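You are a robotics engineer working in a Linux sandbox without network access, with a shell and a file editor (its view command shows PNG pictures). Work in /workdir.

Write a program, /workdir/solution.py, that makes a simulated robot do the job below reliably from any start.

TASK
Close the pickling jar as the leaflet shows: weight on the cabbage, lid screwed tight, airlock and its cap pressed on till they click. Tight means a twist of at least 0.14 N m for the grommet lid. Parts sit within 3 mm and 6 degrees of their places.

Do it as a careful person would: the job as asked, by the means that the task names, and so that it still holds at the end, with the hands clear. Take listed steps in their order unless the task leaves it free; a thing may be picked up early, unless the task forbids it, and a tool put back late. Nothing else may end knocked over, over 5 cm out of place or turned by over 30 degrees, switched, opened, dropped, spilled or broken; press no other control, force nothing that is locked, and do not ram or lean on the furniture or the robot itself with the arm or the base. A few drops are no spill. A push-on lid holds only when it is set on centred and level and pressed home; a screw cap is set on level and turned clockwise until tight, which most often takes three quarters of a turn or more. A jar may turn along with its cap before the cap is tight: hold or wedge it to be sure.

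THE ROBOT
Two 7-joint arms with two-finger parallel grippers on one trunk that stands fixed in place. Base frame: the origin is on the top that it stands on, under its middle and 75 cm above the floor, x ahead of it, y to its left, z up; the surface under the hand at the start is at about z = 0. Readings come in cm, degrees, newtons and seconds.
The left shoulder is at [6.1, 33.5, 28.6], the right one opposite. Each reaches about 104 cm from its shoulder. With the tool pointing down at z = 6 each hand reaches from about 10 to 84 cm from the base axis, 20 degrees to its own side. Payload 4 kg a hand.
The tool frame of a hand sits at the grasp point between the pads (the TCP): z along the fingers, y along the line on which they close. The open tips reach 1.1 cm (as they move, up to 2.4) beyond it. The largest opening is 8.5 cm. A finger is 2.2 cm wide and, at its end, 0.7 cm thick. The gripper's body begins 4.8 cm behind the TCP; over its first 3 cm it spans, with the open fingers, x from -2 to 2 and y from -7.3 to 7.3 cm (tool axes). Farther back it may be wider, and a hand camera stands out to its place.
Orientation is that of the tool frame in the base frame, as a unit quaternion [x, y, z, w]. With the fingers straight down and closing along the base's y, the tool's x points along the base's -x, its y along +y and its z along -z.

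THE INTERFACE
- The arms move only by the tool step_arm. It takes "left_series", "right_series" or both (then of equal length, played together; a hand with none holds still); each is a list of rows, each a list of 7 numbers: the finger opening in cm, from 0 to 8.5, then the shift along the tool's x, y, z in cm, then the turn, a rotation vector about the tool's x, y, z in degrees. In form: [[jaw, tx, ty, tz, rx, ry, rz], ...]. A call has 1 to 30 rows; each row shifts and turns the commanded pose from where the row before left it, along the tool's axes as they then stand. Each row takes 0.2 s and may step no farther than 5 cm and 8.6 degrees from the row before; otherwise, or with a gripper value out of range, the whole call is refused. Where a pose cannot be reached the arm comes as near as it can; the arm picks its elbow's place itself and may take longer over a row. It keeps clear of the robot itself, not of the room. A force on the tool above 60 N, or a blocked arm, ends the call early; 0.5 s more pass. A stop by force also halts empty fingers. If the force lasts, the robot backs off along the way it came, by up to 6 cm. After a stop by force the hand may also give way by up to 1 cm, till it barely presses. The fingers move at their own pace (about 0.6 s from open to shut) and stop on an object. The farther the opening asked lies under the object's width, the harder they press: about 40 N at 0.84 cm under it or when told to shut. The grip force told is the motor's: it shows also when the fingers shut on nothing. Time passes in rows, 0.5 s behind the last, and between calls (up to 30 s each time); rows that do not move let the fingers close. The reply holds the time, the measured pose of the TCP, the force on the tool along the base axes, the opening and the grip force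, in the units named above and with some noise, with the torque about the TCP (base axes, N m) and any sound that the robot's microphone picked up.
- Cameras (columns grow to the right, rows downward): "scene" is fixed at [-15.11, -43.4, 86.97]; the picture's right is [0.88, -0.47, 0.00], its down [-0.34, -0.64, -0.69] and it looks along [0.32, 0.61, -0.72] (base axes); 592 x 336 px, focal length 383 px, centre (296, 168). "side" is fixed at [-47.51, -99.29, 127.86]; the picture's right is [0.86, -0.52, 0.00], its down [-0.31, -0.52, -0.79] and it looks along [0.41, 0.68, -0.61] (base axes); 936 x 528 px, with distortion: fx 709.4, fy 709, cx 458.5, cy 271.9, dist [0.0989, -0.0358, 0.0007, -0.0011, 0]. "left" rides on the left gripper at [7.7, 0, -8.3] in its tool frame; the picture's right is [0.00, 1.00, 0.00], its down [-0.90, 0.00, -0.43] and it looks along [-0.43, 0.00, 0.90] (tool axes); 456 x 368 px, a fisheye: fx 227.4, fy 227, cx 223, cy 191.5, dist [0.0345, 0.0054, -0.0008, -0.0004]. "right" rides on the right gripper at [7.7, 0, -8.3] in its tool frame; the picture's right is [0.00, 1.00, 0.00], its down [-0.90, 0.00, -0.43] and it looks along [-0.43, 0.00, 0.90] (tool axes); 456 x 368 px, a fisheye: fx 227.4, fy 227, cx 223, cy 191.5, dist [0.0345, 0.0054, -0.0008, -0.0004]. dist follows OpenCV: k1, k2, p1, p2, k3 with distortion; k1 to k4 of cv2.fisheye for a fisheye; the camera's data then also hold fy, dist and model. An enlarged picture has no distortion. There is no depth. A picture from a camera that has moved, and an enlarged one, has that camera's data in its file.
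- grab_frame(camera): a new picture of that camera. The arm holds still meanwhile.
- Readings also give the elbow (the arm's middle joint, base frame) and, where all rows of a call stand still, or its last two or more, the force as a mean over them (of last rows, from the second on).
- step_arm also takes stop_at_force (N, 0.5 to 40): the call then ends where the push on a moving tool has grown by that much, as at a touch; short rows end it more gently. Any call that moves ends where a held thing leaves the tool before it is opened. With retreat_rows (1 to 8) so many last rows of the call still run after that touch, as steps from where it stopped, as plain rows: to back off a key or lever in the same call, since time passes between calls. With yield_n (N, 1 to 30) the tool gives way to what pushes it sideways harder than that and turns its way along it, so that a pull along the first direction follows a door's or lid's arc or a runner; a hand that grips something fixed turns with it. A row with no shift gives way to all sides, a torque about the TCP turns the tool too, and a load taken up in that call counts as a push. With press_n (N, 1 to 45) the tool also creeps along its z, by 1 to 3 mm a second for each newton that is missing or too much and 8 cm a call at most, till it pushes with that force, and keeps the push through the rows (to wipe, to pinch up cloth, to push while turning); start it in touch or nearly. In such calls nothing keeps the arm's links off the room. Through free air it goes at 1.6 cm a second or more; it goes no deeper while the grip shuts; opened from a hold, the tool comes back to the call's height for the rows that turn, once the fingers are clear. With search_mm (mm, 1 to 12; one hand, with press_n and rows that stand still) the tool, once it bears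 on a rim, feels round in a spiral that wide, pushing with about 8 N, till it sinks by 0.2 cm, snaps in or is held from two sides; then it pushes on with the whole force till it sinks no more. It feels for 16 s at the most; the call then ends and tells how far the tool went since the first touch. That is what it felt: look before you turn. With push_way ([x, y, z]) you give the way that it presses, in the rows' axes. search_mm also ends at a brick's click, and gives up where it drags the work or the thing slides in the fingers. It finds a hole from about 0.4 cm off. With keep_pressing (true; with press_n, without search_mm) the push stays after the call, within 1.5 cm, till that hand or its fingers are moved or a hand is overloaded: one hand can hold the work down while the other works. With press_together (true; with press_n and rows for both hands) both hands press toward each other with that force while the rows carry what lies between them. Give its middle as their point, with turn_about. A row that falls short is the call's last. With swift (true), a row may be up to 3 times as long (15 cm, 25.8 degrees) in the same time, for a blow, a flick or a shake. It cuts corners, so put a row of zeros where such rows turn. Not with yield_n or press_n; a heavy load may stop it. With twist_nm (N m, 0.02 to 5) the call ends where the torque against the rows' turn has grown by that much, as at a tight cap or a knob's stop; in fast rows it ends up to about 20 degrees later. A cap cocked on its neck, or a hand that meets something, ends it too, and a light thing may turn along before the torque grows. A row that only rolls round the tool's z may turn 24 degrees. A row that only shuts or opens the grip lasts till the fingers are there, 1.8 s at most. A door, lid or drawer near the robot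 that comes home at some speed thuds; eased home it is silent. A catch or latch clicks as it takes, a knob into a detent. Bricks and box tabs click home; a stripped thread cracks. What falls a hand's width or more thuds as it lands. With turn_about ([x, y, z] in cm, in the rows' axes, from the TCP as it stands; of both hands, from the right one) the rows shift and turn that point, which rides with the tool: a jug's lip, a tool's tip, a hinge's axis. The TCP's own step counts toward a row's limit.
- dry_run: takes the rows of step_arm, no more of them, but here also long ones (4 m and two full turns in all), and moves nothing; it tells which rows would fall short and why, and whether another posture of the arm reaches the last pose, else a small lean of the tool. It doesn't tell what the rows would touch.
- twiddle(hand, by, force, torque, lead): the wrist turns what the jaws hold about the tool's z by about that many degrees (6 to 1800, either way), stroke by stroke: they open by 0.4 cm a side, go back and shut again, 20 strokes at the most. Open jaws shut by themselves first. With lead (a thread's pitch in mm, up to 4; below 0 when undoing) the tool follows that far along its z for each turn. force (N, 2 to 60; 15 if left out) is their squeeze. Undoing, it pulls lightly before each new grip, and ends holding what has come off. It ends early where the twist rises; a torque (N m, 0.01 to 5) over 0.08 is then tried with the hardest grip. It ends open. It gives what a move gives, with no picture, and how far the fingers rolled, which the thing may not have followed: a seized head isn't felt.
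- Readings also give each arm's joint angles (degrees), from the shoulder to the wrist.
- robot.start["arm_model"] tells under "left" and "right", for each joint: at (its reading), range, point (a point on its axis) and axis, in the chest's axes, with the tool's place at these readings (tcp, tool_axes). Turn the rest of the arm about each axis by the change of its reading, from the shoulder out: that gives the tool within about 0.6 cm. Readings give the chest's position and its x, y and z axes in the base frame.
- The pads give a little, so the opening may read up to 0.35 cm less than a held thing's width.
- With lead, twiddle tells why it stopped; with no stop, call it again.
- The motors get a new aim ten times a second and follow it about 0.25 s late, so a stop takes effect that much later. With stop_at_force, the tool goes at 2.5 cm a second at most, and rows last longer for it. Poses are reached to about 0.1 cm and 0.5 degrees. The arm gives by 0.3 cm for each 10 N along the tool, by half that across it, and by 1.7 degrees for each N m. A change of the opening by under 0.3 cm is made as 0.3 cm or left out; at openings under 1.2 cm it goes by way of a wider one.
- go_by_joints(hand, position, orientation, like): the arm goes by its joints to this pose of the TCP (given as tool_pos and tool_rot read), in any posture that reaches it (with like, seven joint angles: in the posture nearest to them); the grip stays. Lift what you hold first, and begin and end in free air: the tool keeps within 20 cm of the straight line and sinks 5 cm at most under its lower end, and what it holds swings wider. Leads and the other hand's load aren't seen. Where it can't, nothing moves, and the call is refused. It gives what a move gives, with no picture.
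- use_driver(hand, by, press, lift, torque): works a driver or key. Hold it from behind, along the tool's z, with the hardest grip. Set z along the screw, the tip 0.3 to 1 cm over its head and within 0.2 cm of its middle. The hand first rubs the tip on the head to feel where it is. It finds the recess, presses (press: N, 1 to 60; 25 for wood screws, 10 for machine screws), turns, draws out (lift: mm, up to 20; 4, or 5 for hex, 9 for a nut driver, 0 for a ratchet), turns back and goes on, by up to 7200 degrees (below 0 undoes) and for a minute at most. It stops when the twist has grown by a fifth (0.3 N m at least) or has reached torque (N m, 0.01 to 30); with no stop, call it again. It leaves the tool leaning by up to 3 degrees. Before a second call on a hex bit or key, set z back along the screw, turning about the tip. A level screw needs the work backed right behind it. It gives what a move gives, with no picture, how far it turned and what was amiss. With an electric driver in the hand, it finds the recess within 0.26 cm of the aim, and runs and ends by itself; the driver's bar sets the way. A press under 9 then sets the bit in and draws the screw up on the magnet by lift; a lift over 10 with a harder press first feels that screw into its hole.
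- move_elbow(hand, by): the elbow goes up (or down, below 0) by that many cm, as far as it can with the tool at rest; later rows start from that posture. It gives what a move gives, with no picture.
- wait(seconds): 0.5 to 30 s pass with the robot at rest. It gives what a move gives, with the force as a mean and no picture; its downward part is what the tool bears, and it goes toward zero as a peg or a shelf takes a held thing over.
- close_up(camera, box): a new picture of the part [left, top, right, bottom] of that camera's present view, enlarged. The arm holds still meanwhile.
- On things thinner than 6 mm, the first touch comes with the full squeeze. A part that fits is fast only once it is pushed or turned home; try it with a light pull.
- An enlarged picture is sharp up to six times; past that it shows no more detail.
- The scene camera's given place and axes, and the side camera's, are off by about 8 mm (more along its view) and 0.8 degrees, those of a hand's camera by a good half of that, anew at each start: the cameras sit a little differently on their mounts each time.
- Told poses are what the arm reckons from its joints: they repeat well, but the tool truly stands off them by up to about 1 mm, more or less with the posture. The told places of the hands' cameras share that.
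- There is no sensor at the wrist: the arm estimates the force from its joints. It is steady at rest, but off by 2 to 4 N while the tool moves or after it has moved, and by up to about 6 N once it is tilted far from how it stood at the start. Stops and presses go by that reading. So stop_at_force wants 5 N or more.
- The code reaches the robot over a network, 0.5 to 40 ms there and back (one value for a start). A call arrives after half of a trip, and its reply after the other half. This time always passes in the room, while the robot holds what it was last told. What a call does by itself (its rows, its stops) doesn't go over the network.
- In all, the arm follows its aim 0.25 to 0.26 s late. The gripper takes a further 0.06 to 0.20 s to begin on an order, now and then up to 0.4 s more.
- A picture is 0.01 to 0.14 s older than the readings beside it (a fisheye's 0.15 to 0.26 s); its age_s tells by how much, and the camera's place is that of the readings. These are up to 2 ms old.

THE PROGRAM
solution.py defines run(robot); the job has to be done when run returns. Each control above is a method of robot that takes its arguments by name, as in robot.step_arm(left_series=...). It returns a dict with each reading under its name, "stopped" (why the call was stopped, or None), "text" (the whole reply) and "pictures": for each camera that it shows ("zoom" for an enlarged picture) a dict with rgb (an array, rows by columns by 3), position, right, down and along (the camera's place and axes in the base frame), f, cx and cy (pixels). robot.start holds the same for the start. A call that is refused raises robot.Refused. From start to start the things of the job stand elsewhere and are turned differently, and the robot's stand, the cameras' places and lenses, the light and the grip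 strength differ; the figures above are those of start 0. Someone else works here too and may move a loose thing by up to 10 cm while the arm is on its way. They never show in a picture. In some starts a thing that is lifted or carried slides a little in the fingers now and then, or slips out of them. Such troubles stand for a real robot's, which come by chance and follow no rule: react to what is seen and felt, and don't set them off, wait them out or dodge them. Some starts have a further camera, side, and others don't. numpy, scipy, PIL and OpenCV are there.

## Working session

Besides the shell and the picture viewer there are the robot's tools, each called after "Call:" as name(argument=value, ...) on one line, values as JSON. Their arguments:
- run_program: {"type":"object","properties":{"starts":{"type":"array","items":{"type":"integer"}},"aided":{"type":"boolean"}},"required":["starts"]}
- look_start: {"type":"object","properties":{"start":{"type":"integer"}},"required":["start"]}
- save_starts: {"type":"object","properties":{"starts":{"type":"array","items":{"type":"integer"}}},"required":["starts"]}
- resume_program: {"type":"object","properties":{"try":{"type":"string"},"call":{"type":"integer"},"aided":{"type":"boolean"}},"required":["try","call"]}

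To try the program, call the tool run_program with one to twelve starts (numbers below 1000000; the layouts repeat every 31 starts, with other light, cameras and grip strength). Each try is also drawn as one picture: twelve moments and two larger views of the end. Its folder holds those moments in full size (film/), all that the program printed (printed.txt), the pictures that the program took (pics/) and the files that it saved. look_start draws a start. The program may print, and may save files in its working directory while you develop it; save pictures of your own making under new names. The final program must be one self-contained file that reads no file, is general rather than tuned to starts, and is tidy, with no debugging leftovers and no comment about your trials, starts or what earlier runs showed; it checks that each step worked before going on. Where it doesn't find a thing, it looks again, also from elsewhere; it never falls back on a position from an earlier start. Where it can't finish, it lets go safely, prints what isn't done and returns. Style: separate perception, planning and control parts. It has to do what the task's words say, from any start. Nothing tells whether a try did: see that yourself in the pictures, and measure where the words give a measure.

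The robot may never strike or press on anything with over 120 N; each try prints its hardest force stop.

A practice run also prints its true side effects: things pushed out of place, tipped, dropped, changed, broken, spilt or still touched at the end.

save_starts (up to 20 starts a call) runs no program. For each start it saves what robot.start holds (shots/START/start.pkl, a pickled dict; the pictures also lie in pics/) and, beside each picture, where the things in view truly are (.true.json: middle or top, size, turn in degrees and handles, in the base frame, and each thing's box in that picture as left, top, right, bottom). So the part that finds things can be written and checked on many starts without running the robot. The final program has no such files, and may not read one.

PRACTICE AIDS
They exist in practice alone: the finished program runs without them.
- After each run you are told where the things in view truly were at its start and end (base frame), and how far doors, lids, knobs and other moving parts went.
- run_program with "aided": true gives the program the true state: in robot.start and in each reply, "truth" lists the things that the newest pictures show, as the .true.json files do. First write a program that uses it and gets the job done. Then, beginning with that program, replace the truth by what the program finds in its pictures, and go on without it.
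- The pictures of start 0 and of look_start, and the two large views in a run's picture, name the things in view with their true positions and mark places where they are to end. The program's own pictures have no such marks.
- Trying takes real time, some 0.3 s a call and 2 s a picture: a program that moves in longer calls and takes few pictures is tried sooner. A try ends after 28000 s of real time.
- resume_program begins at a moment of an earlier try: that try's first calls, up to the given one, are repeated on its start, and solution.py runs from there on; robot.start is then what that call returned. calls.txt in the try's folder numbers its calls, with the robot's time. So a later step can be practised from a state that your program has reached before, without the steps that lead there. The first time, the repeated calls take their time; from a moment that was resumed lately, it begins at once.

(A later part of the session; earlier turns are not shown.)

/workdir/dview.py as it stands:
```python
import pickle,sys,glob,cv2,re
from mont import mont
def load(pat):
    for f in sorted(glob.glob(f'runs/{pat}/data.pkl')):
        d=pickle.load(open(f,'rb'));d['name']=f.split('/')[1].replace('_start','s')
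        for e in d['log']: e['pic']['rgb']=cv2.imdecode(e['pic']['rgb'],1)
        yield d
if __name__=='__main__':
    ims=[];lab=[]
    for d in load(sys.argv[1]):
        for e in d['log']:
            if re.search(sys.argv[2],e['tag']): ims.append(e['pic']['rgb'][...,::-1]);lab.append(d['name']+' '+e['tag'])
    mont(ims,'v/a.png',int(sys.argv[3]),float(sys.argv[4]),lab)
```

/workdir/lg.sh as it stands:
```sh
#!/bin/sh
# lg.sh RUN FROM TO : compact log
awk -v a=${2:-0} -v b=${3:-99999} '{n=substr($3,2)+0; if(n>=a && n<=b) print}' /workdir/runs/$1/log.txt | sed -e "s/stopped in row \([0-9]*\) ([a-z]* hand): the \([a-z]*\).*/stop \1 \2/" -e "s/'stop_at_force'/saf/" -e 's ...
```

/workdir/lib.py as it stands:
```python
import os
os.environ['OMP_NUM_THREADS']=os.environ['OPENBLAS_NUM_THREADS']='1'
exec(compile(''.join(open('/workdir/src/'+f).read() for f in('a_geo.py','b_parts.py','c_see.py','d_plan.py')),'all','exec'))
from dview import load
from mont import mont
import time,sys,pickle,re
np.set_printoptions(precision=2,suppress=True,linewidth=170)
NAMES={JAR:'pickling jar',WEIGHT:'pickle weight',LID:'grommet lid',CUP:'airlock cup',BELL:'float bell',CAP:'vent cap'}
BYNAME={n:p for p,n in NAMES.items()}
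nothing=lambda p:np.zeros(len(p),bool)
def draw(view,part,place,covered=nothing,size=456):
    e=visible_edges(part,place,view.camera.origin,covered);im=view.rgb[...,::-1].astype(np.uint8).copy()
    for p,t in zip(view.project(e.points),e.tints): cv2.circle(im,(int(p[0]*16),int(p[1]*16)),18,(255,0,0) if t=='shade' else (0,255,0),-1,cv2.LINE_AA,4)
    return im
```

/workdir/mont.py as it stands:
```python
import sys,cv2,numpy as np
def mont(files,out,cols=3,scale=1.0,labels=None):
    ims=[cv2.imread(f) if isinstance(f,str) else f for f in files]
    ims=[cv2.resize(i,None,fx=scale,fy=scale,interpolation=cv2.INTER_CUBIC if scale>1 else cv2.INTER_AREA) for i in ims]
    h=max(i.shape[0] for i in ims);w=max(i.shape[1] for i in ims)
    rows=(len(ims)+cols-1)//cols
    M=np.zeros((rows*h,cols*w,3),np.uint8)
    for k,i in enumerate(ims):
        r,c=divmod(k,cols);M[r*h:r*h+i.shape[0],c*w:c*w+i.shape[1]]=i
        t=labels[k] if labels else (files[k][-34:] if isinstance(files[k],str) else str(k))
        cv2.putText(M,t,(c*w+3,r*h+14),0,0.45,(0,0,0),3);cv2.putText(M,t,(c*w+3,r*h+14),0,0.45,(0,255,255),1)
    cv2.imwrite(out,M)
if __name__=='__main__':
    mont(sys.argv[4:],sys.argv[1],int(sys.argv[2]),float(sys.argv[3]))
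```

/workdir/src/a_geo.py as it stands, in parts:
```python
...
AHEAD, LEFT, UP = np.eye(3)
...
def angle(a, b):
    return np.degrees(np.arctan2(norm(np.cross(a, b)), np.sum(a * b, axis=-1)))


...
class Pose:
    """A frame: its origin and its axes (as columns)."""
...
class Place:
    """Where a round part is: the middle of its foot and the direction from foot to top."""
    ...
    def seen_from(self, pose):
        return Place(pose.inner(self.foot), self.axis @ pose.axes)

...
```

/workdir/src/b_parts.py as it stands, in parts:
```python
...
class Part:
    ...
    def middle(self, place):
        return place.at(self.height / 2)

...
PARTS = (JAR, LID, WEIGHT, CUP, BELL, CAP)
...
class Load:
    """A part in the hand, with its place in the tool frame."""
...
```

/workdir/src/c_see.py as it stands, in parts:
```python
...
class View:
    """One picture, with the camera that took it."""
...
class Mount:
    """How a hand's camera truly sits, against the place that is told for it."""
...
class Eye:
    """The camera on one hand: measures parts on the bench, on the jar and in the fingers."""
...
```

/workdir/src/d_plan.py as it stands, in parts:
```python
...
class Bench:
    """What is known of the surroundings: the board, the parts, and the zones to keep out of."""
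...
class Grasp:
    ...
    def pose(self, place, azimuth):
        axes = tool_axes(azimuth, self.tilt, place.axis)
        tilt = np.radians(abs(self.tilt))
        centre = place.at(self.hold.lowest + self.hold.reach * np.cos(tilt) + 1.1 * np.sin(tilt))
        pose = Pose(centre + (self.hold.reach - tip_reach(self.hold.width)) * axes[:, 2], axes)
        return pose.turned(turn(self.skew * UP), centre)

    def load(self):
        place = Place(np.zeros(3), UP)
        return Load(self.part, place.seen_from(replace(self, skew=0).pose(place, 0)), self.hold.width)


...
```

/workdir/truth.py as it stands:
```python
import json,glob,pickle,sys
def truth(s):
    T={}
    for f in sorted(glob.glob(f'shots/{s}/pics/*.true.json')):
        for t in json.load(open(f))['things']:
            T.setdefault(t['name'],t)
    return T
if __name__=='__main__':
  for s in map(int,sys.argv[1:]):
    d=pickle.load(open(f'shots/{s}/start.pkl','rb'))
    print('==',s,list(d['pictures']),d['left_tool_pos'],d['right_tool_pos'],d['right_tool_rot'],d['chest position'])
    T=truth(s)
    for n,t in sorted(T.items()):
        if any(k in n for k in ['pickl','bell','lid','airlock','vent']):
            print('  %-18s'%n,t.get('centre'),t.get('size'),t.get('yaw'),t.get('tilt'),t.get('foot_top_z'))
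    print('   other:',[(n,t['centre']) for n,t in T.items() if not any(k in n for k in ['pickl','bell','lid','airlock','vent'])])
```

```bash
cd /workdir && ./lg.sh 020_start3 55 235 150 | grep -v "fit see" | head -60; ./lg.sh 020_start8 146 400 130 | grep -v "step.*saf" | head -90
```

```text
 98.8 103 #61 step 12 {saf: 6.0} [29.06, -17.92, 5.39] F [0.6, 0.0, 1.9] T -0.06 w 3.75 
 100.1 105 #62 grip right weight 1.76 [ 29.05 -17.92 5.38]
 104.6 112 #66 fit held weight q0.86 s0.74 [ 29.16 -18.02 33.5 ] t19.3 err [-0.25 0.21 -0.11] tilt 19.3/0 r [27, -5, -5, 98, -1, 87, 103]
 104.6 112 #66 TROUBLE the arm cannot bring the weight to the jar
 112.9 124 #71 step 12 {saf: 6.0} [34.68, -7.54, 6.15] F [0.4, -0.6, 2.6] T -0.12 w 1.76 ['stop 9 force
 114.1 126 #72 step 6 {saf: 6.0} [34.66, -7.58, 6.13] F [0.8, 0.1, -0.3] T -0.2 w 1.76 ['stop 3 force
 117.7 129 #74 pickups weight deliveries 0s [('right', 1.8, 0, 0, 0.9), ('right', 1.8, 0, 0, 0.9), ('right', 1.8, 0, 0, 0.9)]
 126.4 136 #80 TROUBLE the weight is not quite where it was seen
 128.4 138 #81 pickups weight deliveries 1s [('right', 1.8, 0, 0, 0.7), ('right', 1.8, 0, 0, 0.7), ('right', 1.8, 0, 0, 0.8)]
 137.2 146 #88 step 12 {saf: 6.0} [33.7, -7.32, 5.47] F [0.5, 0.6, 0.8] T 0.02 w 3.75 
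 138.3 148 #89 grip right weight 1.81 [33.71 -7.32 5.46]
 142.7 155 #93 fit held weight q0.84 s0.74 [33.68 -7.59 33.27] t20.4 err [-0.08 0.31 -0.14] tilt 20.4/0 r [40, 9, -4, 84, 1, 88, 61]
 142.7 155 #93 TROUBLE the arm cannot bring the weight to the jar
 153.4 170 #98 step 12 {saf: 6.0} [34.68, -12.54, 6.27] F [0.9, -1.3, 2.5] T -0.08 w 1.81 ['stop 9 force
 154.6 172 #99 step 6 {saf: 6.0} [34.65, -12.54, 6.24] F [1.2, -0.5, -0.1] T -0.1 w 1.81 ['stop 3 force
 158.2 176 #101 pickups weight deliveries 1s [('right', 1.8, 0, 0, 1.0), ('right', 1.8, 0, 0, 1.0), ('right', 1.8, 0, 0, 1.0)]
 164.9 183 #107 TROUBLE the weight is not quite where it was seen
 166.8 185 #108 pickups weight deliveries 1s [('right', 1.8, 0, 0, 0.9), ('right', 1.8, 0, 0, 1.0), ('right', 1.8, 0, 0, 1.0)]
 175.5 193 #115 step 12 {saf: 6.0} [33.65, -12.12, 5.29] F [0.0, 1.4, 1.5] T -0.02 w 3.81 
 176.8 196 #116 grip right weight 1.81 [ 33.66 -12.12 5.38]
 181.4 204 #120 fit held weight q0.82 s0.70 [ 33.7 -12.02 33.39] t0.8 err [ 0. 0.01 -0.12] tilt 0.8/1 r [34, 5, -4, 88, 0, 87, 113]
 189.5 217 #128 fit held weight q1.00 s0.84 [21.99 1.92 15.89] t0.4 err [-0.02 0.03 -0.11] tilt 0.4/1 r [52, 18, -16, 107, 6, 56, 89]
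 194.1 224 #130 step 16 {saf: 6.0} [21.93, 1.87, 14.63] F [0.1, 0.5, 0.4] T -0.04 w 1.81 
 194.1 224 #130 let go weight off -0.06
 198.0 229 #134 STEP set_lid
 198.0 230 #134 pickups lid deliveries 0s [('right', 4.5, 0, 0, 0.5), ('right', 4.5, 0, 0, 0.6), ('right', 4.5, 0, 0, 0.6)]
 211.6 244 #142 step 12 {saf: 6.0} [27.83, 15.45, 5.24] F [-0.5, 0.3, 0.1] T -0.07 w 6.48 
 214.0 246 #144 TROUBLE the fingers did not close on the lid
 217.3 250 #146 pickups lid deliveries 0s [('right', 4.5, 0, 0, 0.6), ('right', 4.5, 0, 0, 0.6), ('right', 4.5, 0, 0, 0.6)]
 223.4 259 #154 TROUBLE the lid is not quite where it was seen
 226.4 262 #155 pickups lid deliveries 0s [('right', 4.5, 0, 0, 0.4), ('right', 4.5, 0, 0, 0.5), ('right', 4.5, 0, 0, 0.5)]
 237.9 275 #162 step 13 {saf: 6.0} [31.22, 10.6, 5.29] F [-0.3, -0.2, 1.1] T 0.01 w 6.48 
 239.3 277 #163 grip right lid 4.59 [31.25 10.59 5.37]
 244.3 286 #167 fit held lid q0.99 s0.80 [31.52 10.58 33.27] t0.4 err [ 0.01 -0.01 -0.13] tilt 0.4/1 r [59, 27, -2, 58, 1, 94, -16]
 254.3 303 #175 fit held lid q1.00 s0.82 [21.93 1.84 15.93] t0.2 err [ 0.02 -0.06 -0.07] tilt 0.2/0 r [63, 17, -3, 107, 1, 56, 34]
 257.9 309 #177 step 13 {saf: 6.0} [21.99, 1.91, 18.21] F [0.9, 0.7, 1.1] T -0.09 w 4.59 ['stop 11 force
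 259.3 312 #178 step 6 {saf: 6.0} [21.99, 1.91, 18.21] F [0.9, 0.5, 1.3] T -0.09 w 4.59 ['stop 4 force
 259.3 312 #178 let go lid off 0.51
 262.3 314 #180 STEP tighten_lid
 262.3 315 #180 from_above 0s [('right', 0, 150, 0.2), ('right', 0, 150, 0.3), ('right', 0, 150, 0.4)]
 274.6 327 #188 step 9 {saf: 6.0} [21.96, 2.01, 18.08] F [0.9, 0.3, 1.4] T 0.07 w 6.48 
 275.9 329 #189 grip right lid 4.56 [21.95 1.99 18.07]
 277.4 332 #190 step 5 {'press_n': 20} [21.95, 2.0, 18.06] F [-1.2, -4.4, 19.1] T 0.04 w 4.56 
 283.8 351 #191 step 29 {'press_n': 20, 'twist_nm': 0.45} [21.95, 2.03, 17.73] F [-1.2, -1.9, 21.4] T -0.07 w 4.48 
 286.7 357 #192 step 12 {'press_n': 3} [21.95, 2.03, 17.73] F [1.2, 1.8, 4.1] T -0.08 w 4.48 
 292.6 361 #194 stroke twist -0.01 lid z 13.76
 293.7 362 #195 step 3 {saf: 6.0} [22.0, 1.96, 17.92] F [-0.1, -0.4, 0.2] T 0.0 w 6.48 
 295.0 365 #196 grip right lid 4.51 [22.02 2.03 17.93]
 296.6 369 #197 step 5 {'press_n': 20} [22.01, 2.05, 17.84] F [-2.2, -3.0, 21.2] T -0.06 w 4.43 
 302.9 387 #198 step 29 {'press_n': 20, 'twist_nm': 0.45} [21.94, 2.03, 17.67] F [-2.1, -2.2, 19.5] T 0.05 w 4.43 
 305.9 394 #199 step 12 {'press_n': 3} [21.94, 2.02, 17.67] F [0.3, 3.1, 2.5] T 0.04 w 4.43 
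 311.3 399 #201 stroke twist 0.04 lid z 13.60
 312.4 400 #202 step 3 {saf: 6.0} [21.89, 1.97, 17.78] F [-0.7, -0.1, 1.4] T 0.03 w 6.48 
 313.6 402 #203 grip right lid 4.56 [21.89 2.02 17.78]
 315.1 405 #204 step 5 {'press_n': 20} [21.89, 2.02, 17.77] F [-2.5, -1.8, 18.6] T 0.0 w 4.56 
 321.4 421 #205 step 29 {'press_n': 20, 'twist_nm': 0.45} [22.11, 2.12, 17.31] F [-2.7, -2.7, 18.8] T -0.12 w 4.48 
 324.4 428 #206 step 12 {'press_n': 3} [22.1, 2.11, 17.32] F [1.1, 2.1, 1.9] T -0.15 w 4.48 
 330.2 434 #208 stroke twist 0.11 lid z 13.44
 331.4 435 #209 step 3 {saf: 6.0} [21.95, 1.97, 17.66] F [-1.3, 1.3, 1.2] T -0.03 w 6.48 
 332.7 436 #210 grip right lid 4.56 [21.98 2.04 17.66]
 197.4 268 #151 fit see jar q0.80 s0.60 [21.96 -3.25 1.12] t0.2 err [ 0.07 -0.03 0.02] tilt 0.2/0 r [45, 12, 0, 118, 1, 49, 134]
 200.0 274 #154 fit held lid q0.98 s0.82 [21.13 -3.21 16.15] t19.8 err [ 0.04 0.01 -0.15] tilt 19.8/20 r [58, 11, -6, 115, 4, 53, 
 202.8 280 #157 fit held lid q1.00 s0.86 [21.93 -3.26 15.98] t0.2 err [ 0.03 0.04 -0.12] tilt 0.2/1 r [84, 9, 2, 124, 29, 48, 77]
 207.7 290 #160 let go lid off 0.47
 210.4 294 #162 STEP tighten_lid
 210.4 294 #162 from_above 0s [('right', 0, 150, 0.1), ('right', 0, 150, 0.1), ('right', 0, 150, 0.3)]
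 216.3 301 #168 fit see lid q1.00 s0.85 [21.85 -3.21 13.9 ] t0.1 err [-0.05 -0.01 0. ] tilt 0.1/0 r [57, 9, -1, 106, 0, 65, 122]
 221.1 307 #171 grip right lid 4.44 [21.92 -3.23 18.09]
 222.6 311 #172 step 5 {'press_n': 20} [21.92, -3.22, 18.08] F [-3.0, -5.1, 20.7] T -0.01 w 4.44 
 229.3 330 #173 step 29 {'press_n': 20, 'twist_nm': 0.45} [21.86, -3.22, 17.92] F [-0.5, -5.0, 20.5] T 0.04 w 4.44 
 232.3 336 #174 step 12 {'press_n': 3} [21.85, -3.22, 17.93] F [0.7, -1.0, 2.1] T 0.01 w 4.44 
 238.1 342 #176 stroke twist 0.16 lid z 13.76
 240.6 345 #178 grip right lid 4.52 [21.88 -3.2 17.95]
 242.1 348 #179 step 5 {'press_n': 20} [21.89, -3.19, 17.9] F [-3.1, -3.9, 20.2] T 0.17 w 4.52 
 248.5 364 #180 step 29 {'press_n': 20, 'twist_nm': 0.45} [21.87, -3.18, 17.6] F [-3.2, -5.7, 21.7] T 0.09 w 4.47 
 251.4 370 #181 step 12 {'press_n': 3} [21.86, -3.19, 17.6] F [-1.0, -2.0, 2.1] T 0.06 w 4.47 
 257.3 375 #183 stroke twist -0.03 lid z 13.60
 259.9 378 #185 grip right lid 4.55 [21.9 -3.2 17.75]
 261.5 381 #186 step 5 {'press_n': 20} [21.91, -3.19, 17.72] F [-3.9, -5.1, 20.1] T 0.11 w 4.55 
 267.8 396 #187 step 29 {'press_n': 20, 'twist_nm': 0.45} [21.89, -3.14, 17.32] F [-1.0, -2.5, 22.6] T 0.17 w 4.47 
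 270.7 404 #188 step 12 {'press_n': 3} [21.88, -3.16, 17.32] F [1.5, 2.2, 2.8] T 0.12 w 4.47 
 276.8 409 #190 stroke twist 0.02 lid z 13.44
 279.2 412 #192 grip right lid 4.55 [21.88 -3.17 17.63]
 280.7 416 #193 step 5 {'press_n': 20} [21.87, -3.17, 17.63] F [-2.5, -4.8, 19.3] T 0.15 w 4.55 
 285.9 427 #194 step 29 {'press_n': 20, 'twist_nm': 0.45} [21.87, -3.08, 17.27] F [-2.8, -1.0, 0.9] T 0.12 w 4.55 ['stop 21 torque
 287.2 430 #195 step 4 {'press_n': 20} [21.91, -2.96, 17.17] F [-5.6, -2.8, 17.8] T 0.57 w 4.61 
 290.1 436 #196 step 12 {'press_n': 3} [21.91, -2.95, 17.18] F [-3.9, 0.3, 2.3] T 0.45 w 4.61 
 291.9 439 #197 stroke twist 0.46 lid z 13.33
 294.6 442 #200 fit see lid q0.99 s0.82 [21.86 -3.01 13.3 ] t0.2 err [-0.04 -0.01 0. ] tilt 0.2/0 r [65, 4, 3, 95, 0, 81, 15]
 294.6 442 #200 STEP airlock cup
 294.6 444 #200 pickups airlock cup deliveries 3s [('right', 3.5, -78, 0, 5.1), ('right', 3.5, -78, 0, 5.4), ('right', 3.5, -65, 0
 306.9 455 #206 fit see airlock cup q0.98 s0.68 [24.89 23.6 3. ] t92.1 err [-0.07 -0.09 0.04] tilt 92.1/91 r [92, 36, 0, 96, 16, 4
 313.1 460 #209 grip right airlock cup 3.36 [19.35 21.33 4.12]
 317.4 467 #213 fit held airlock cup q0.97 s0.86 [24.68 23.53 35.57] t91.3 err [-0.09 -0.04 -0.04] tilt 91.3/89 r [83, 29, -1, 59,
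 317.4 467 #213 viewpoint lid 0.0s None
 330.3 486 #218 fit see lid q1.00 s0.78 [21.9 -2.96 13.32] t0.1 err [0.01 0.04 0.02] tilt 0.1/0 r [54, 20, -4, 87, 1, 73, 122]
 330.3 487 #219 fit held airlock cup q0.74 s0.65 [24.59 4.33 25.01] t71.6 err [-0.04 -0.02 -0.1 ] tilt 71.6/73 r [54, 20, -4, 87, 
 345.4 508 #225 fit held airlock cup q0.72 s0.52 [21.67 -2.75 18.26] t3.9 err [-0.07 -0.01 -0.05] tilt 3.9/1 r [7, 32, 1, 132, -64
 356.1 529 #231 step 6 {'press_n': 12} [22.23, -3.68, 20.56] F [-2.1, -2.2, 12.9] T 0.26 w 3.36 
 357.9 533 #232 step 6 {'press_n': 18} [22.23, -3.69, 20.54] F [-1.6, -2.7, 18.4] T 0.22 w 3.36 
 359.6 537 #233 step 6 {'press_n': 24} [22.29, -3.73, 20.46] F [-0.7, -4.9, 24.2] T 0.16 w 3.36 ['heard: snap']
 359.6 537 #233 let go airlock cup off -0.10
 362.5 543 #234 step 12 {'press_n': 3} [22.32, -3.71, 20.47] F [-1.9, -3.9, 5.0] T 0.23 w 3.36 
 366.7 548 #237 fit see airlock cup q0.00 s0.00 [21.9 -2.96 14.32] t0.0 err [-0.1 0.14 0.02] tilt 0.0/0 r [9, 7, 1, 120, -60, 92, 
 372.9 554 #242 fit see airlock cup q1.00 s0.96 [21.9 -3.08 14.4 ] t0.5 err [-0.08 0.06 0.1 ] tilt 0.5/0 r [55, 3, -8, 101, 1, 76,
 372.9 554 #242 STEP float bell
 372.9 557 #242 pickups float bell deliveries 4s [('right', 0.8, 15, 0, 1.8), ('right', 0.8, 15, 0, 2.1), ('right', 0.8, -15, 0, 2
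 385.2 567 #249 fit see float bell q1.00 s0.84 [18.21 10.85 1.1 ] t0.1 err [-0.09 -0.05 0. ] tilt 0.1/0 r [97, 22, 1, 121, 25, 33,
 391.4 573 #252 grip right float bell 0.75 [17.78 10.58 7.37]
 395.9 579 #256 fit held float bell q1.00 s0.93 [18.23 10.85 33.41] t1.1 err [-0.02 0.03 -0.09] tilt 1.1/1 r [79, 12, -6, 79, 13, 
 395.9 579 #256 TROUBLE the arm cannot bring the float bell to the jar
 408.8 600 #262 pickups float bell deliveries 5s [('right', 0.8, 15, 0, 1.8), ('right', 0.8, -15, 0, 1.8), ('right', 0.8, 15, 0, 2
 422.0 611 #268 fit see float bell q1.00 s0.82 [28.39 13.04 1.1 ] t0.1 err [-0.11 -0.06 -0. ] tilt 0.1/0 r [87, 33, 2, 100, 19, 47
 428.1 616 #271 grip right float bell 0.75 [27.92 13.03 7.46]
 432.5 623 #275 fit held float bell q1.00 s0.87 [28.46 13.03 33.42] t1.0 err [-0. 0. -0.08] tilt 1.0/0 r [73, 23, -1, 62, 15, 90, 
 435.3 627 #276 go_by_joints ['heard: thud', 'stopped (right hand): the held thing left the tool; the commanded pose is now the me
 435.3 627 #276 TROUBLE the float bell is no longer in the fingers
 448.5 642 #280 fit see float bell q1.00 s0.79 [18.83 7.87 2.2 ] t91.1 err [-0.01 0.01 0.05] tilt 91.1/90 r [51, 10, -4, 75, 1, 96
 448.5 648 #280 pickups float bell deliveries 7s [('right', 2.1, -100, 20, 16.2), ('right', 2.1, -100, 20, 16.5), ('right', 2.1, -
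 467.8 665 #286 fit see float bell q1.00 s0.87 [18.75 7.93 2.22] t91.7 err [-0.07 0.05 0.05] tilt 91.7/90 r [73, 34, -2, 100, 2, 5
 473.6 671 #289 grip right float bell 2.03 [17.41 6.07 4.09]
 478.6 681 #293 fit held float bell q1.00 s0.87 [17.79 7.83 34.61] t93.7 err [-0.09 0. -0.05] tilt 93.7/92 r [72, 19, -3, 73, 1, 9
 478.6 681 #293 TROUBLE the arm cannot bring the float bell to the jar
 496.9 720 #299 pickups float bell deliveries 5s [('right', 0.8, -78, 0, 6.3), ('right', 0.8, -90, 0, 6.7), ('right', 0.8, -78, 0,
 509.3 733 #305 fit see float bell q1.00 s0.87 [25.75 13.03 2.07] t88.1 err [-0.05 0.03 0.05] tilt 88.1/90 r [56, 44, -1, 80, -10,
 514.9 740 #308 grip right float bell 0.75 [31.02 12.93 4.16]
 519.1 748 #312 fit held float bell q1.00 s0.91 [25.55 13.19 34.22] t86.2 err [-0.06 -0.03 -0.1 ] tilt 86.2/85 r [56, 34, -1, 48, 
 519.1 748 #312 viewpoint lid 0.0s None
 524.2 757 #317 fit see lid q1.00 s0.70 [21.97 -2.97 13.31] t0.2 err [-0.03 0.14 0.01] tilt 0.2/0 r [55, 20, -2, 87, 1, 73, 123]
 524.2 758 #318 fit held float bell q1.00 s0.90 [25.49 4.59 24.38] t75.2 err [ 0.01 -0. -0.16] tilt 75.2/74 r [55, 20, -2, 87, 1, 
 538.7 784 #324 fit held float bell q1.00 s0.68 [21.9 -2.84 24.51] t1.1 err [-0.18 0.21 -0.09] tilt 1.1/1 r [4, 26, 0, 128, -60, 8
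 542.9 791 #326 let go float bell off 1.49
 546.3 795 #329 fit see float bell q0.00 s0.00 [21.97 -2.97 18.12] t0.0 err [-0.23 0.13 0.02] tilt 0.0/0 r [3, 11, -1, 119, -61, 9
 552.3 802 #334 fit see float bell q0.00 s0.00 [21.97 -2.97 18.12] t0.0 err [-0.23 0.13 0.02] tilt 0.0/0 r [53, 3, -10, 98, 0, 80,
 552.3 802 #334 STEP vent cap
 552.3 803 #334 pickups vent cap deliveries 2s [('left', 4.3, -27, 0, 4.6), ('left', 4.3, -20, 0, 4.8), ('left', 4.3, -27, 0, 4.9)
 576.5 828 #341 fit see lid q0.99 s0.85 [21.6 -3.2 13.97] t0.3 err [-0.4 -0.1 0.67] tilt 0.3/0 l [60, 16, -5, 96, 2, 68, 136]
 585.3 838 #347 fit see lid q0.99 s0.79 [22.07 -3.55 14.06] t0.0 err [ 0.07 -0.45 0.76] tilt 0.0/0 l [73, 18, 1, 69, 3, 97, 39]
 593.2 846 #352 fit see lid q1.00 s0.88 [22.35 -2.98 13.99] t0.2 err [0.36 0.11 0.69] tilt 0.2/0 l [69, 12, 1, 101, 0, 67, -47]
 601.8 855 #358 fit see lid q0.99 s0.86 [21.82 -2.95 14.13] t0.2 err [-0.17 0.16 0.83] tilt 0.2/0 l [74, 19, 1, 77, 9, 96, -141]
 609.0 863 #363 fit see lid q1.00 s0.83 [22.44 -2.57 13.68] t0.2 err [0.45 0.53 0.38] tilt 0.2/0 l [41, 20, -1, 94, -31, 83, -57]
 609.0 863 #363 calib [ 0.24 0.03 0.77 0.11 -0.04 0.29] [0.02 0.03 0.01 0.03 0.02]
 618.2 873 #370 fit see vent cap q1.00 s0.92 [ 11.22 -23.57 0.81] t21.4 err [ 0.05 -0.07 0.04] tilt 21.4/22 l [81, 36, -2, 98, -5,
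 623.2 878 #373 grip left vent cap 4.23 [ 10.69 -23.22 3.78]
 627.6 887 #377 fit held vent cap q1.00 s0.83 [ 11.32 -23.56 34.28] t21.1 err [0.05 0.04 0.01] tilt 21.1/21 l [82, 25, 0, 63, -5, 
 633.0 897 #382 fit see lid q0.99 s0.82 [21.96 -3.08 13.32] t0.2 err [-0.04 0.02 0.02] tilt 0.2/0 l [49, 18, -1, 96, -26, 78, -62]
 635.1 902 #385 fit held vent cap q1.00 s0.83 [21.99 -3.04 24.65] t0.2 err [ 0.09 -0.03 0.05] tilt 0.2/0 l [46, 20, 0, 95, -25, 78
 641.7 917 #389 step 6 {'press_n': 12} [22.59, -2.87, 25.39] F [1.1, 1.7, 11.9] T -0.07 w 4.23 
 643.4 920 #390 step 6 {'press_n': 18} [22.61, -2.88, 25.36] F [0.7, 2.6, 17.8] T -0.07 w 4.23 
 645.1 925 #391 step 6 {'press_n': 24} [22.64, -2.83, 25.19] F [0.5, 5.5, 24.2] T 0.2 w 4.23 ['heard: snap']
```

```bash
cd /workdir && cat >> lib.py <<'E'
import glob
BY={p.name:p for p in PARTS}
def fits(pat):
    for f in sorted(glob.glob(f'/workdir/runs/{pat}/fits.pkl')):
        for e in pickle.load(open(f,'rb')):
            e['run']=f.split('/')[-2].replace('_start','s');e['P']=BY[e['part']];e['Pose']=Pose(*e['pose']);yield e
def view_of(e,error=None):
    m=Mount();m.error=e['error'] if error is None else error;m.known=e['known'];o,A=e['told']
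    return View(dict(rgb=cv2.imdecode(e['rgb'],1),position=o,right=A[:,0],down=A[:,1],along=A[:,2],f=e['focal'][0],fy=e['focal'][1],cx=e['centre'][0]+.5,cy=e['centre'][1]+.5),m)
class FakeHand:
    def __init__(s,e):
        s.side=e['side'];s.pose=e['Pose'];s.width=e['width'];l=e['load'];s.load=l and Load(BY[l[0]],Place(l[1],l[2]),l[3])
def eye_of(e,error=None):
    E=Eye.__new__(Eye);E.hand=FakeHand(e);E.bench=Bench();E.bench.board=Pose(*e['board']);E.bench.places={BY[n]:Place(*q) for n,q in e['places'].items()}
    v=view_of(e,error);E.mount=v.mount;E.close_up=lambda *a:v;return E
E
python3 - <<'E'
from lib import *
for e in fits('020*'):
    if e['tag']=='held' and e['fit'][2]>.88 and e['truth']:
        P=e['P'];f=Place(*e['fit'][:2]);pose=e['Pose'];err=P.middle(f)-e['truth']['centre'];l=Place(*e['load'][1:3])
        d=P.middle(f.seen_from(pose))-P.middle(l)
        print(e['run'],e['n'],e['part'][-6:],'tool err',err@pose.axes,'vs prior',d,'%.1f'%angle(f.seen_from(pose).axis,l.axis),'lean %.0f'%angle(pose.axes[:,2],-UP))
E
python3 truth.py 0 | head -12
```

```text
== 0 ['scene', 'right', 'left', 'side'] [42.13, 40.47, 35.66] [37.58, 1.09, 32.72] [0.0, 1.0, 0.0, 0.0] [0.01, -0.02, 28.59]
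  airlock cup        [12.6, 16.4, 2.8] [3.5, 3.5, 8.8] -85.0 91 [1.0, 4.6]
  float bell         [12.7, 4.8, 3.7] [2.1, 2.1, 5.2] -115.0 0 [1.1, 6.3]
  grommet lid        [23.8, 18.2, 2.9] [8.9, 8.9, 3.6] -10.0 0 [1.1, 4.7]
  pickle weight      [35.1, 20.9, 2.9] [6.6, 6.6, 3.6] 92.0 0 [1.1, 4.7]
  pickling board     [25.5, 3.0, 2.1] [52.0, 27.0, 4.1] -90.0 0 [0.0, 4.1]
  pickling jar       [22.0, 2.0, 7.8] [10.2, 10.2, 13.4] -90.0 0 [1.1, 14.5]
  pickling leaflet   [50.5, 3.0, 13.3] [42.0, 19.3, 26.5] -90.0 0 [0.0, 26.5]
  vent cap           [22.2, -21.1, 2.1] [4.3, 4.3, 2.0] 43.0 0 [1.1, 3.1]
   other: [('nutcracker lever', [40.8, 60.0, 19.6]), ('masa ball', [50.1, 29.9, 3.3]), ('pastry dough', [57.1, 44.0, 3.3]), ('pastry board', [57.0, 40.0, 0.8]), ('butter churn crank', [72.0, 63.1, 23.7]), ('scrap cup', [55.0, 59.5, 3.0]), ('bean jug', [47.0, -27.1, 4.3])]Traceback (most recent call last):
  File "<stdin>", line 4, in <module>
TypeError: string indices must be integers, not 'str'
```

```bash
cd /workdir && ls && cat build.sh && wc -l src/* && cat src/a_geo.py src/b_parts.py
```

```text
build.sh
cal.pkl
cam.py
dview.py
e1.py
ed.py
grid.py
kin.py
lg.sh
lib.py
mont.py
ov.py
pics
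places.pkl
runs
shots
showlog.py
solution.py
src
st0.py
start0
t1.py
t2.py
t3.py
t4.py
t5.py
t6.py
t7.py
truth.py
v
xbase.py
#!/bin/sh
cd /workdir; cat src/a_geo.py src/b_parts.py src/c_see.py src/d_plan.py src/e_ctl.py src/f_job.py > solution.py
for x in "$@"; do cat src/dev_$x.py >> solution.py; done
python3 -c "import ast;ast.parse(open('/workdir/solution.py').read())"
  130 src/a_geo.py
  155 src/b_parts.py
  406 src/c_see.py
  345 src/d_plan.py
   37 src/dev_data.py
   64 src/dev_log.py
  167 src/e_ctl.py
  419 src/f_job.py
 1723 total
"""Close a pickling jar: weight, screw lid, airlock cup, float bell and vent cap.

Lengths are in cm, angles in degrees, forces in N and torques in N m.
The file holds, in this order: geometry, models, perception, planning, control and the job.
"""
import itertools
from dataclasses import dataclass, replace
from functools import lru_cache, partial, reduce

import cv2
import numpy as np
from scipy.optimize import least_squares
from scipy.spatial.transform import Rotation


# ======================================================================================
# Geometry
# ======================================================================================

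AHEAD, LEFT, UP = np.eye(3)


def norm(vectors):
    return np.sqrt(np.einsum("...i,...i", vectors, vectors))


def unit(vectors):
    return vectors / np.maximum(norm(vectors), 1e-9)[..., None]


def turn(vector):
    """Matrix of a rotation vector in degrees."""
    return cv2.Rodrigues(np.radians(np.asarray(vector, float)))[0]


def turn_vector(matrix):
    return np.degrees(Rotation.from_matrix(matrix).as_rotvec())


def angle(a, b):
    return np.degrees(np.arctan2(norm(np.cross(a, b)), np.sum(a * b, axis=-1)))


def align(a, b):
    """The smallest rotation that takes direction a to direction b."""
    return turn(unit(np.cross(a, b)) * angle(a, b))


def heading(azimuth):
    return turn(azimuth * UP) @ AHEAD


def basis(axis):
    """Axes (as columns) whose z is the given axis and whose y is level."""
    level = np.cross(UP, axis)
    level = unit(level) if norm(level) > 0.1 else unit(np.cross(axis, AHEAD))
    return np.column_stack([np.cross(level, axis), level, axis])


def box_distance(coordinates, low, high):
    """Signed distance to a box along the axes; the points come as one array per coordinate."""
    excess = [np.maximum(a - values, values - b) for values, a, b in zip(coordinates, low, high)]
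    return np.sqrt(sum(np.maximum(e, 0) ** 2 for e in excess)) + np.minimum(reduce(np.maximum, excess), 0)


def line_distance(points, start, end):
    way = np.subtract(end, start)
    share = np.clip((points - start) @ way / (way @ way), 0, 1)
    return norm(points - start - share[..., None] * way)


@dataclass(frozen=True, eq=False)
class Pose:
    """A frame: its origin and its axes (as columns)."""
    origin: np.ndarray
    axes: np.ndarray

    def outer(self, points):
        return np.asarray(points) @ self.axes.T + self.origin

    def inner(self, points):
        return (points - self.origin) @ self.axes

    def shifted(self, shift):
        return Pose(self.origin + shift, self.axes)

    def turned(self, rotation, pivot):
        return Pose(pivot + rotation @ (self.origin - pivot), rotation @ self.axes)

    def steps_to(self, goal, length, degrees):
        """Evenly spaced poses after this one, up to the goal."""
        shift, roll = goal.origin - self.origin, turn_vector(goal.axes @ self.axes.T)
        count = int(np.ceil(max(norm(shift) / length, norm(roll) / degrees, 1)))
        return [Pose(self.origin + shift * i / count, turn(roll * i / count) @ self.axes)
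                for i in range(1, count + 1)]


@dataclass(frozen=True, eq=False)
class Place:
    """Where a round part is: the middle of its foot and the direction from foot to top."""
    foot: np.ndarray
    axis: np.ndarray

    def at(self, height):
        return self.foot + height * self.axis

    def raised(self, height):
        return Place(self.at(height), self.axis)

    def seen_from(self, pose):
        return Place(pose.inner(self.foot), self.axis @ pose.axes)

    def carried_by(self, pose):
        return Place(pose.outer(self.foot), pose.axes @ self.axis)

    def polar(self, points):
        """Radius and height of points in the part's own frame."""
        offset = points - self.foot
        height = offset @ self.axis
        return np.sqrt(np.maximum(norm(offset) ** 2 - height ** 2, 0)), height

    def circle(self, radius, height, count):
        phase = np.linspace(0, 2 * np.pi, count, endpoint=False)
        spokes = np.column_stack([np.cos(phase), np.sin(phase)]) @ basis(self.axis)[:, :2].T
        return self.at(height) + radius * spokes

    @property
    def tilt(self):
        return angle(self.axis, UP)


# ======================================================================================
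# Models of the parts and of the hand
# ======================================================================================

@dataclass(frozen=True)
class Hold:
    """A stretch of a part that the pads can take."""
    width: float
    lowest: float       # the pads stay above this height of the part
    reach: float        # how far the tips go past the part's axis
    cost: float = 0.0


@dataclass(frozen=True)
class Part:
    name: str
    rings: tuple        # its body: inner radius, outer radius, bottom, top
    looks: tuple = ()   # what a camera sees of it: radius, bottom, top, tint
    holds: tuple = ()
    seat: float = 0.0   # height of its foot above the jar's foot once it is home
    entry: float = 0.0  # from this far above its seat it may touch something
    drop: float = 0.0   # how far above its seat it may be let go
    crown: Hold = None  # where the fingertips can press on it from above

    @property
    def radius(self):
        return max(ring[1] for ring in self.rings)

    @property
    def height(self):
        return max(ring[3] for ring in self.rings)

    @property
    def extent(self):
        return np.hypot(self.radius, self.height / 2)

    def middle(self, place):
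        return place.at(self.height / 2)

    def distance(self, place, points):
        polar = place.polar(points)
        return np.min([box_distance(polar, (inner or -outer, bottom), (outer, top))
                       for inner, outer, bottom, top in self.rings], axis=0)

    def skin(self, place):
        """Points spread over the outside of the part."""
        return np.vstack([place.circle(outer, height, 16) for _, outer, bottom, top in self.rings
                          for height in np.linspace(bottom, top, 2 + int((top - bottom) / 2))])


JAR = Part("jar",
           rings=((0, 5.1, 0, 1.5), (0, 4.85, 1.5, 9.2), (4.5, 4.85, 9.2, 11.4), (3.6, 3.95, 11.4, 13.4)),
           looks=((4.6, 1.3, 9.2, "purple"), (5.16, 0.3, 1.3, "teal")))
WEIGHT = Part("weight",
              rings=((0, 3.3, 0, 1.4), (0, 0.9, 1.4, 3.6)),
              looks=((3.3, 0.25, 1.2, "pale"), (0.9, 1.2, 3.45, "pale")),
              holds=(Hold(1.8, 1.85, 0.8),), seat=9.2, entry=4.6, drop=0.9)
LID = Part("lid",
           rings=((4.1, 4.5, 0, 1.2), (0, 4.5, 1.2, 1.6), (0, 2.25, 1.6, 3.4), (0.42, 0.9, 3.4, 3.6)),
           looks=((4.5, 0.15, 1.6, "teal"), (2.15, 1.6, 3.4, "teal"), (0.92, 3.4, 3.6, "orange")),
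           holds=(Hold(4.5, 2.0, 0.7),), seat=12.2, entry=1.6)
CUP = Part("airlock cup",
           rings=((0, 0.4, 0, 2.6), (0, 1.75, 2.6, 2.9), (1.55, 1.75, 2.9, 8.8)),
           looks=((1.73, 2.65, 8.8, "pale"), (0.4, 0.07, 2.65, "pale")),
           holds=(Hold(3.5, 4.4, 1.0),), seat=13.2, entry=3.0, crown=Hold(2.7, 8.8, 0))
BELL = Part("float bell",
            rings=((0, 1.05, 0, 3.4), (0, 0.4, 3.4, 5.2)),
            looks=((1.05, 0.03, 3.35, "yellow"), (0.4, 3.35, 5.18, "yellow")),
            holds=(Hold(0.8, 3.7, 0.5), Hold(2.1, 1.6, 0.5, cost=4.0)), seat=17.0, entry=5.4, drop=4.2)
CAP = Part("vent cap",
           rings=((0, 2.15, 0, 2.0),),
           looks=((2.15, 0.1, 1.96, "red"),),
           holds=(Hold(4.3, 0.45, 0.8),), seat=21.2, entry=1.3, crown=Hold(0, 2.0, 0))
SOCKET = Part("socket", rings=((0, 1.4, 0, 3.0),))
PARTS = (JAR, LID, WEIGHT, CUP, BELL, CAP)

THREAD_PITCH = 0.4
THREAD_RISE = 0.6       # a lid that is only set on stands this much above its seat
BOARD_HALF = np.array([13.5, 26.0])
BOARD_TOP = 1.1
SOCKET_AT = (-10.0, 19.5, BOARD_TOP)
OPEN = 8.5
CAMERA = Pose(np.array([7.7, 0, -8.3]), np.array([[0, -0.903, -0.430], [1, 0, 0], [0, -0.430, 0.903]]))


def tool_axes(azimuth, tilt, axis=UP):
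    """Fingers down along an axis and tilted about their closing line; below 0 the camera is the lower side."""
    return basis(axis) @ turn(azimuth * UP) @ np.diag([-1.0, 1.0, -1.0]) @ turn(tilt * LEFT)


def tip_reach(width):
    """How far the fingertips stand out beyond the TCP at this opening."""
    return np.sqrt(5.715 ** 2 - (width / 2 - 0.55) ** 2) - 3.256


def hand_boxes(width):
    """The gripper as boxes in the tool frame: low corner, high corner, margin to keep."""
    tip, gap = tip_reach(width), width / 2
    finger = [((-1.1, gap, tip - 0.6), (1.1, gap + 0.8, tip), 0.2),
              ((-1.1, gap, tip - 3.8), (1.1, gap + 1.4, tip - 0.6), 0.2),
              ((-2.0, gap, tip - 6.0), (2.0, min(gap + 3.6, 7.4), tip - 3.8), 0.4),
              ((-2.0, 0.0, -9.5), (2.0, 6.3 + 0.13 * width, -4.8), 0.5)]
    mirrored = [((low[0], -high[1], low[2]), (high[0], -low[1], high[2]), margin) for low, high, margin in finger]
    cameras = [((3.5, -1.5, -11.6), (9.8, 1.5, -8.2), 0.7), ((3.3, -4.6, -16.8), (8.0, 4.6, -14.0), 0.7),
               ((-5.6, -1.5, -12.0), (-2.0, 1.5, -8.0), 0.5)]
    return finger + mirrored + cameras


@lru_cache(maxsize=None)
def hand_balls(width):
    """The hand as balls in the tool frame: rows of x, y, z and radius."""
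    balls = [(0, 0, -depth, 4.6) for depth in (11.5, 14, 17, 20, 23, 27)]
    for low, high, margin in hand_boxes(width):
        ticks = [np.linspace(a, b, 2 + int((b - a) / (0.5 + 3 * margin))) for a, b in zip(low, high)]
        balls += [(*point, margin) for point in itertools.product(*ticks)]
    return np.array(balls)


@dataclass(frozen=True, eq=False)
class Load:
    """A part in the hand, with its place in the tool frame."""
    part: Part
    place: Place
    width: float

    def pose_for(self, goal, azimuth):
        """The tool pose that puts the part at a place, turned about its axis by azimuth."""
        axes = tool_axes(azimuth, 0, goal.axis) @ align(self.place.axis, -UP)
        return Pose(goal.foot - axes @ self.place.foot, axes)

    def pose_near(self, goal, pose):
        """The tool pose that puts the part at a place with the least turn from a given pose."""
        axes = align(pose.axes @ self.place.axis, goal.axis) @ pose.axes
        return Pose(goal.foot - axes @ self.place.foot, axes)

    def balls(self):
        skin = self.part.skin(self.place)
        return np.column_stack([skin, np.full(len(skin), 0.5)])


def is_hidden(eye, points, width, load=None):
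    """Which points (tool frame) the fingers or their load hide from the eye."""
    way = points - eye
    way = np.where(np.abs(way) < 1e-9, 1e-9, way)
    hidden = np.zeros(len(points), bool)
    for low, high, _ in hand_boxes(width)[:8]:
        near, far = (np.subtract(low, 0.15) - eye) / way, (np.add(high, 0.15) - eye) / way
        entry, leave = np.minimum(near, far).max(axis=1), np.maximum(near, far).min(axis=1)
        hidden |= (entry < leave) & (entry > 0) & (entry < 1)
    if load is not None:
        rays = eye + unit(way)[:, None] * np.arange(6, 20, 0.6)[:, None]
        hidden |= load.part.distance(load.place, rays).min(axis=1) < 0.5
    return hidden
```

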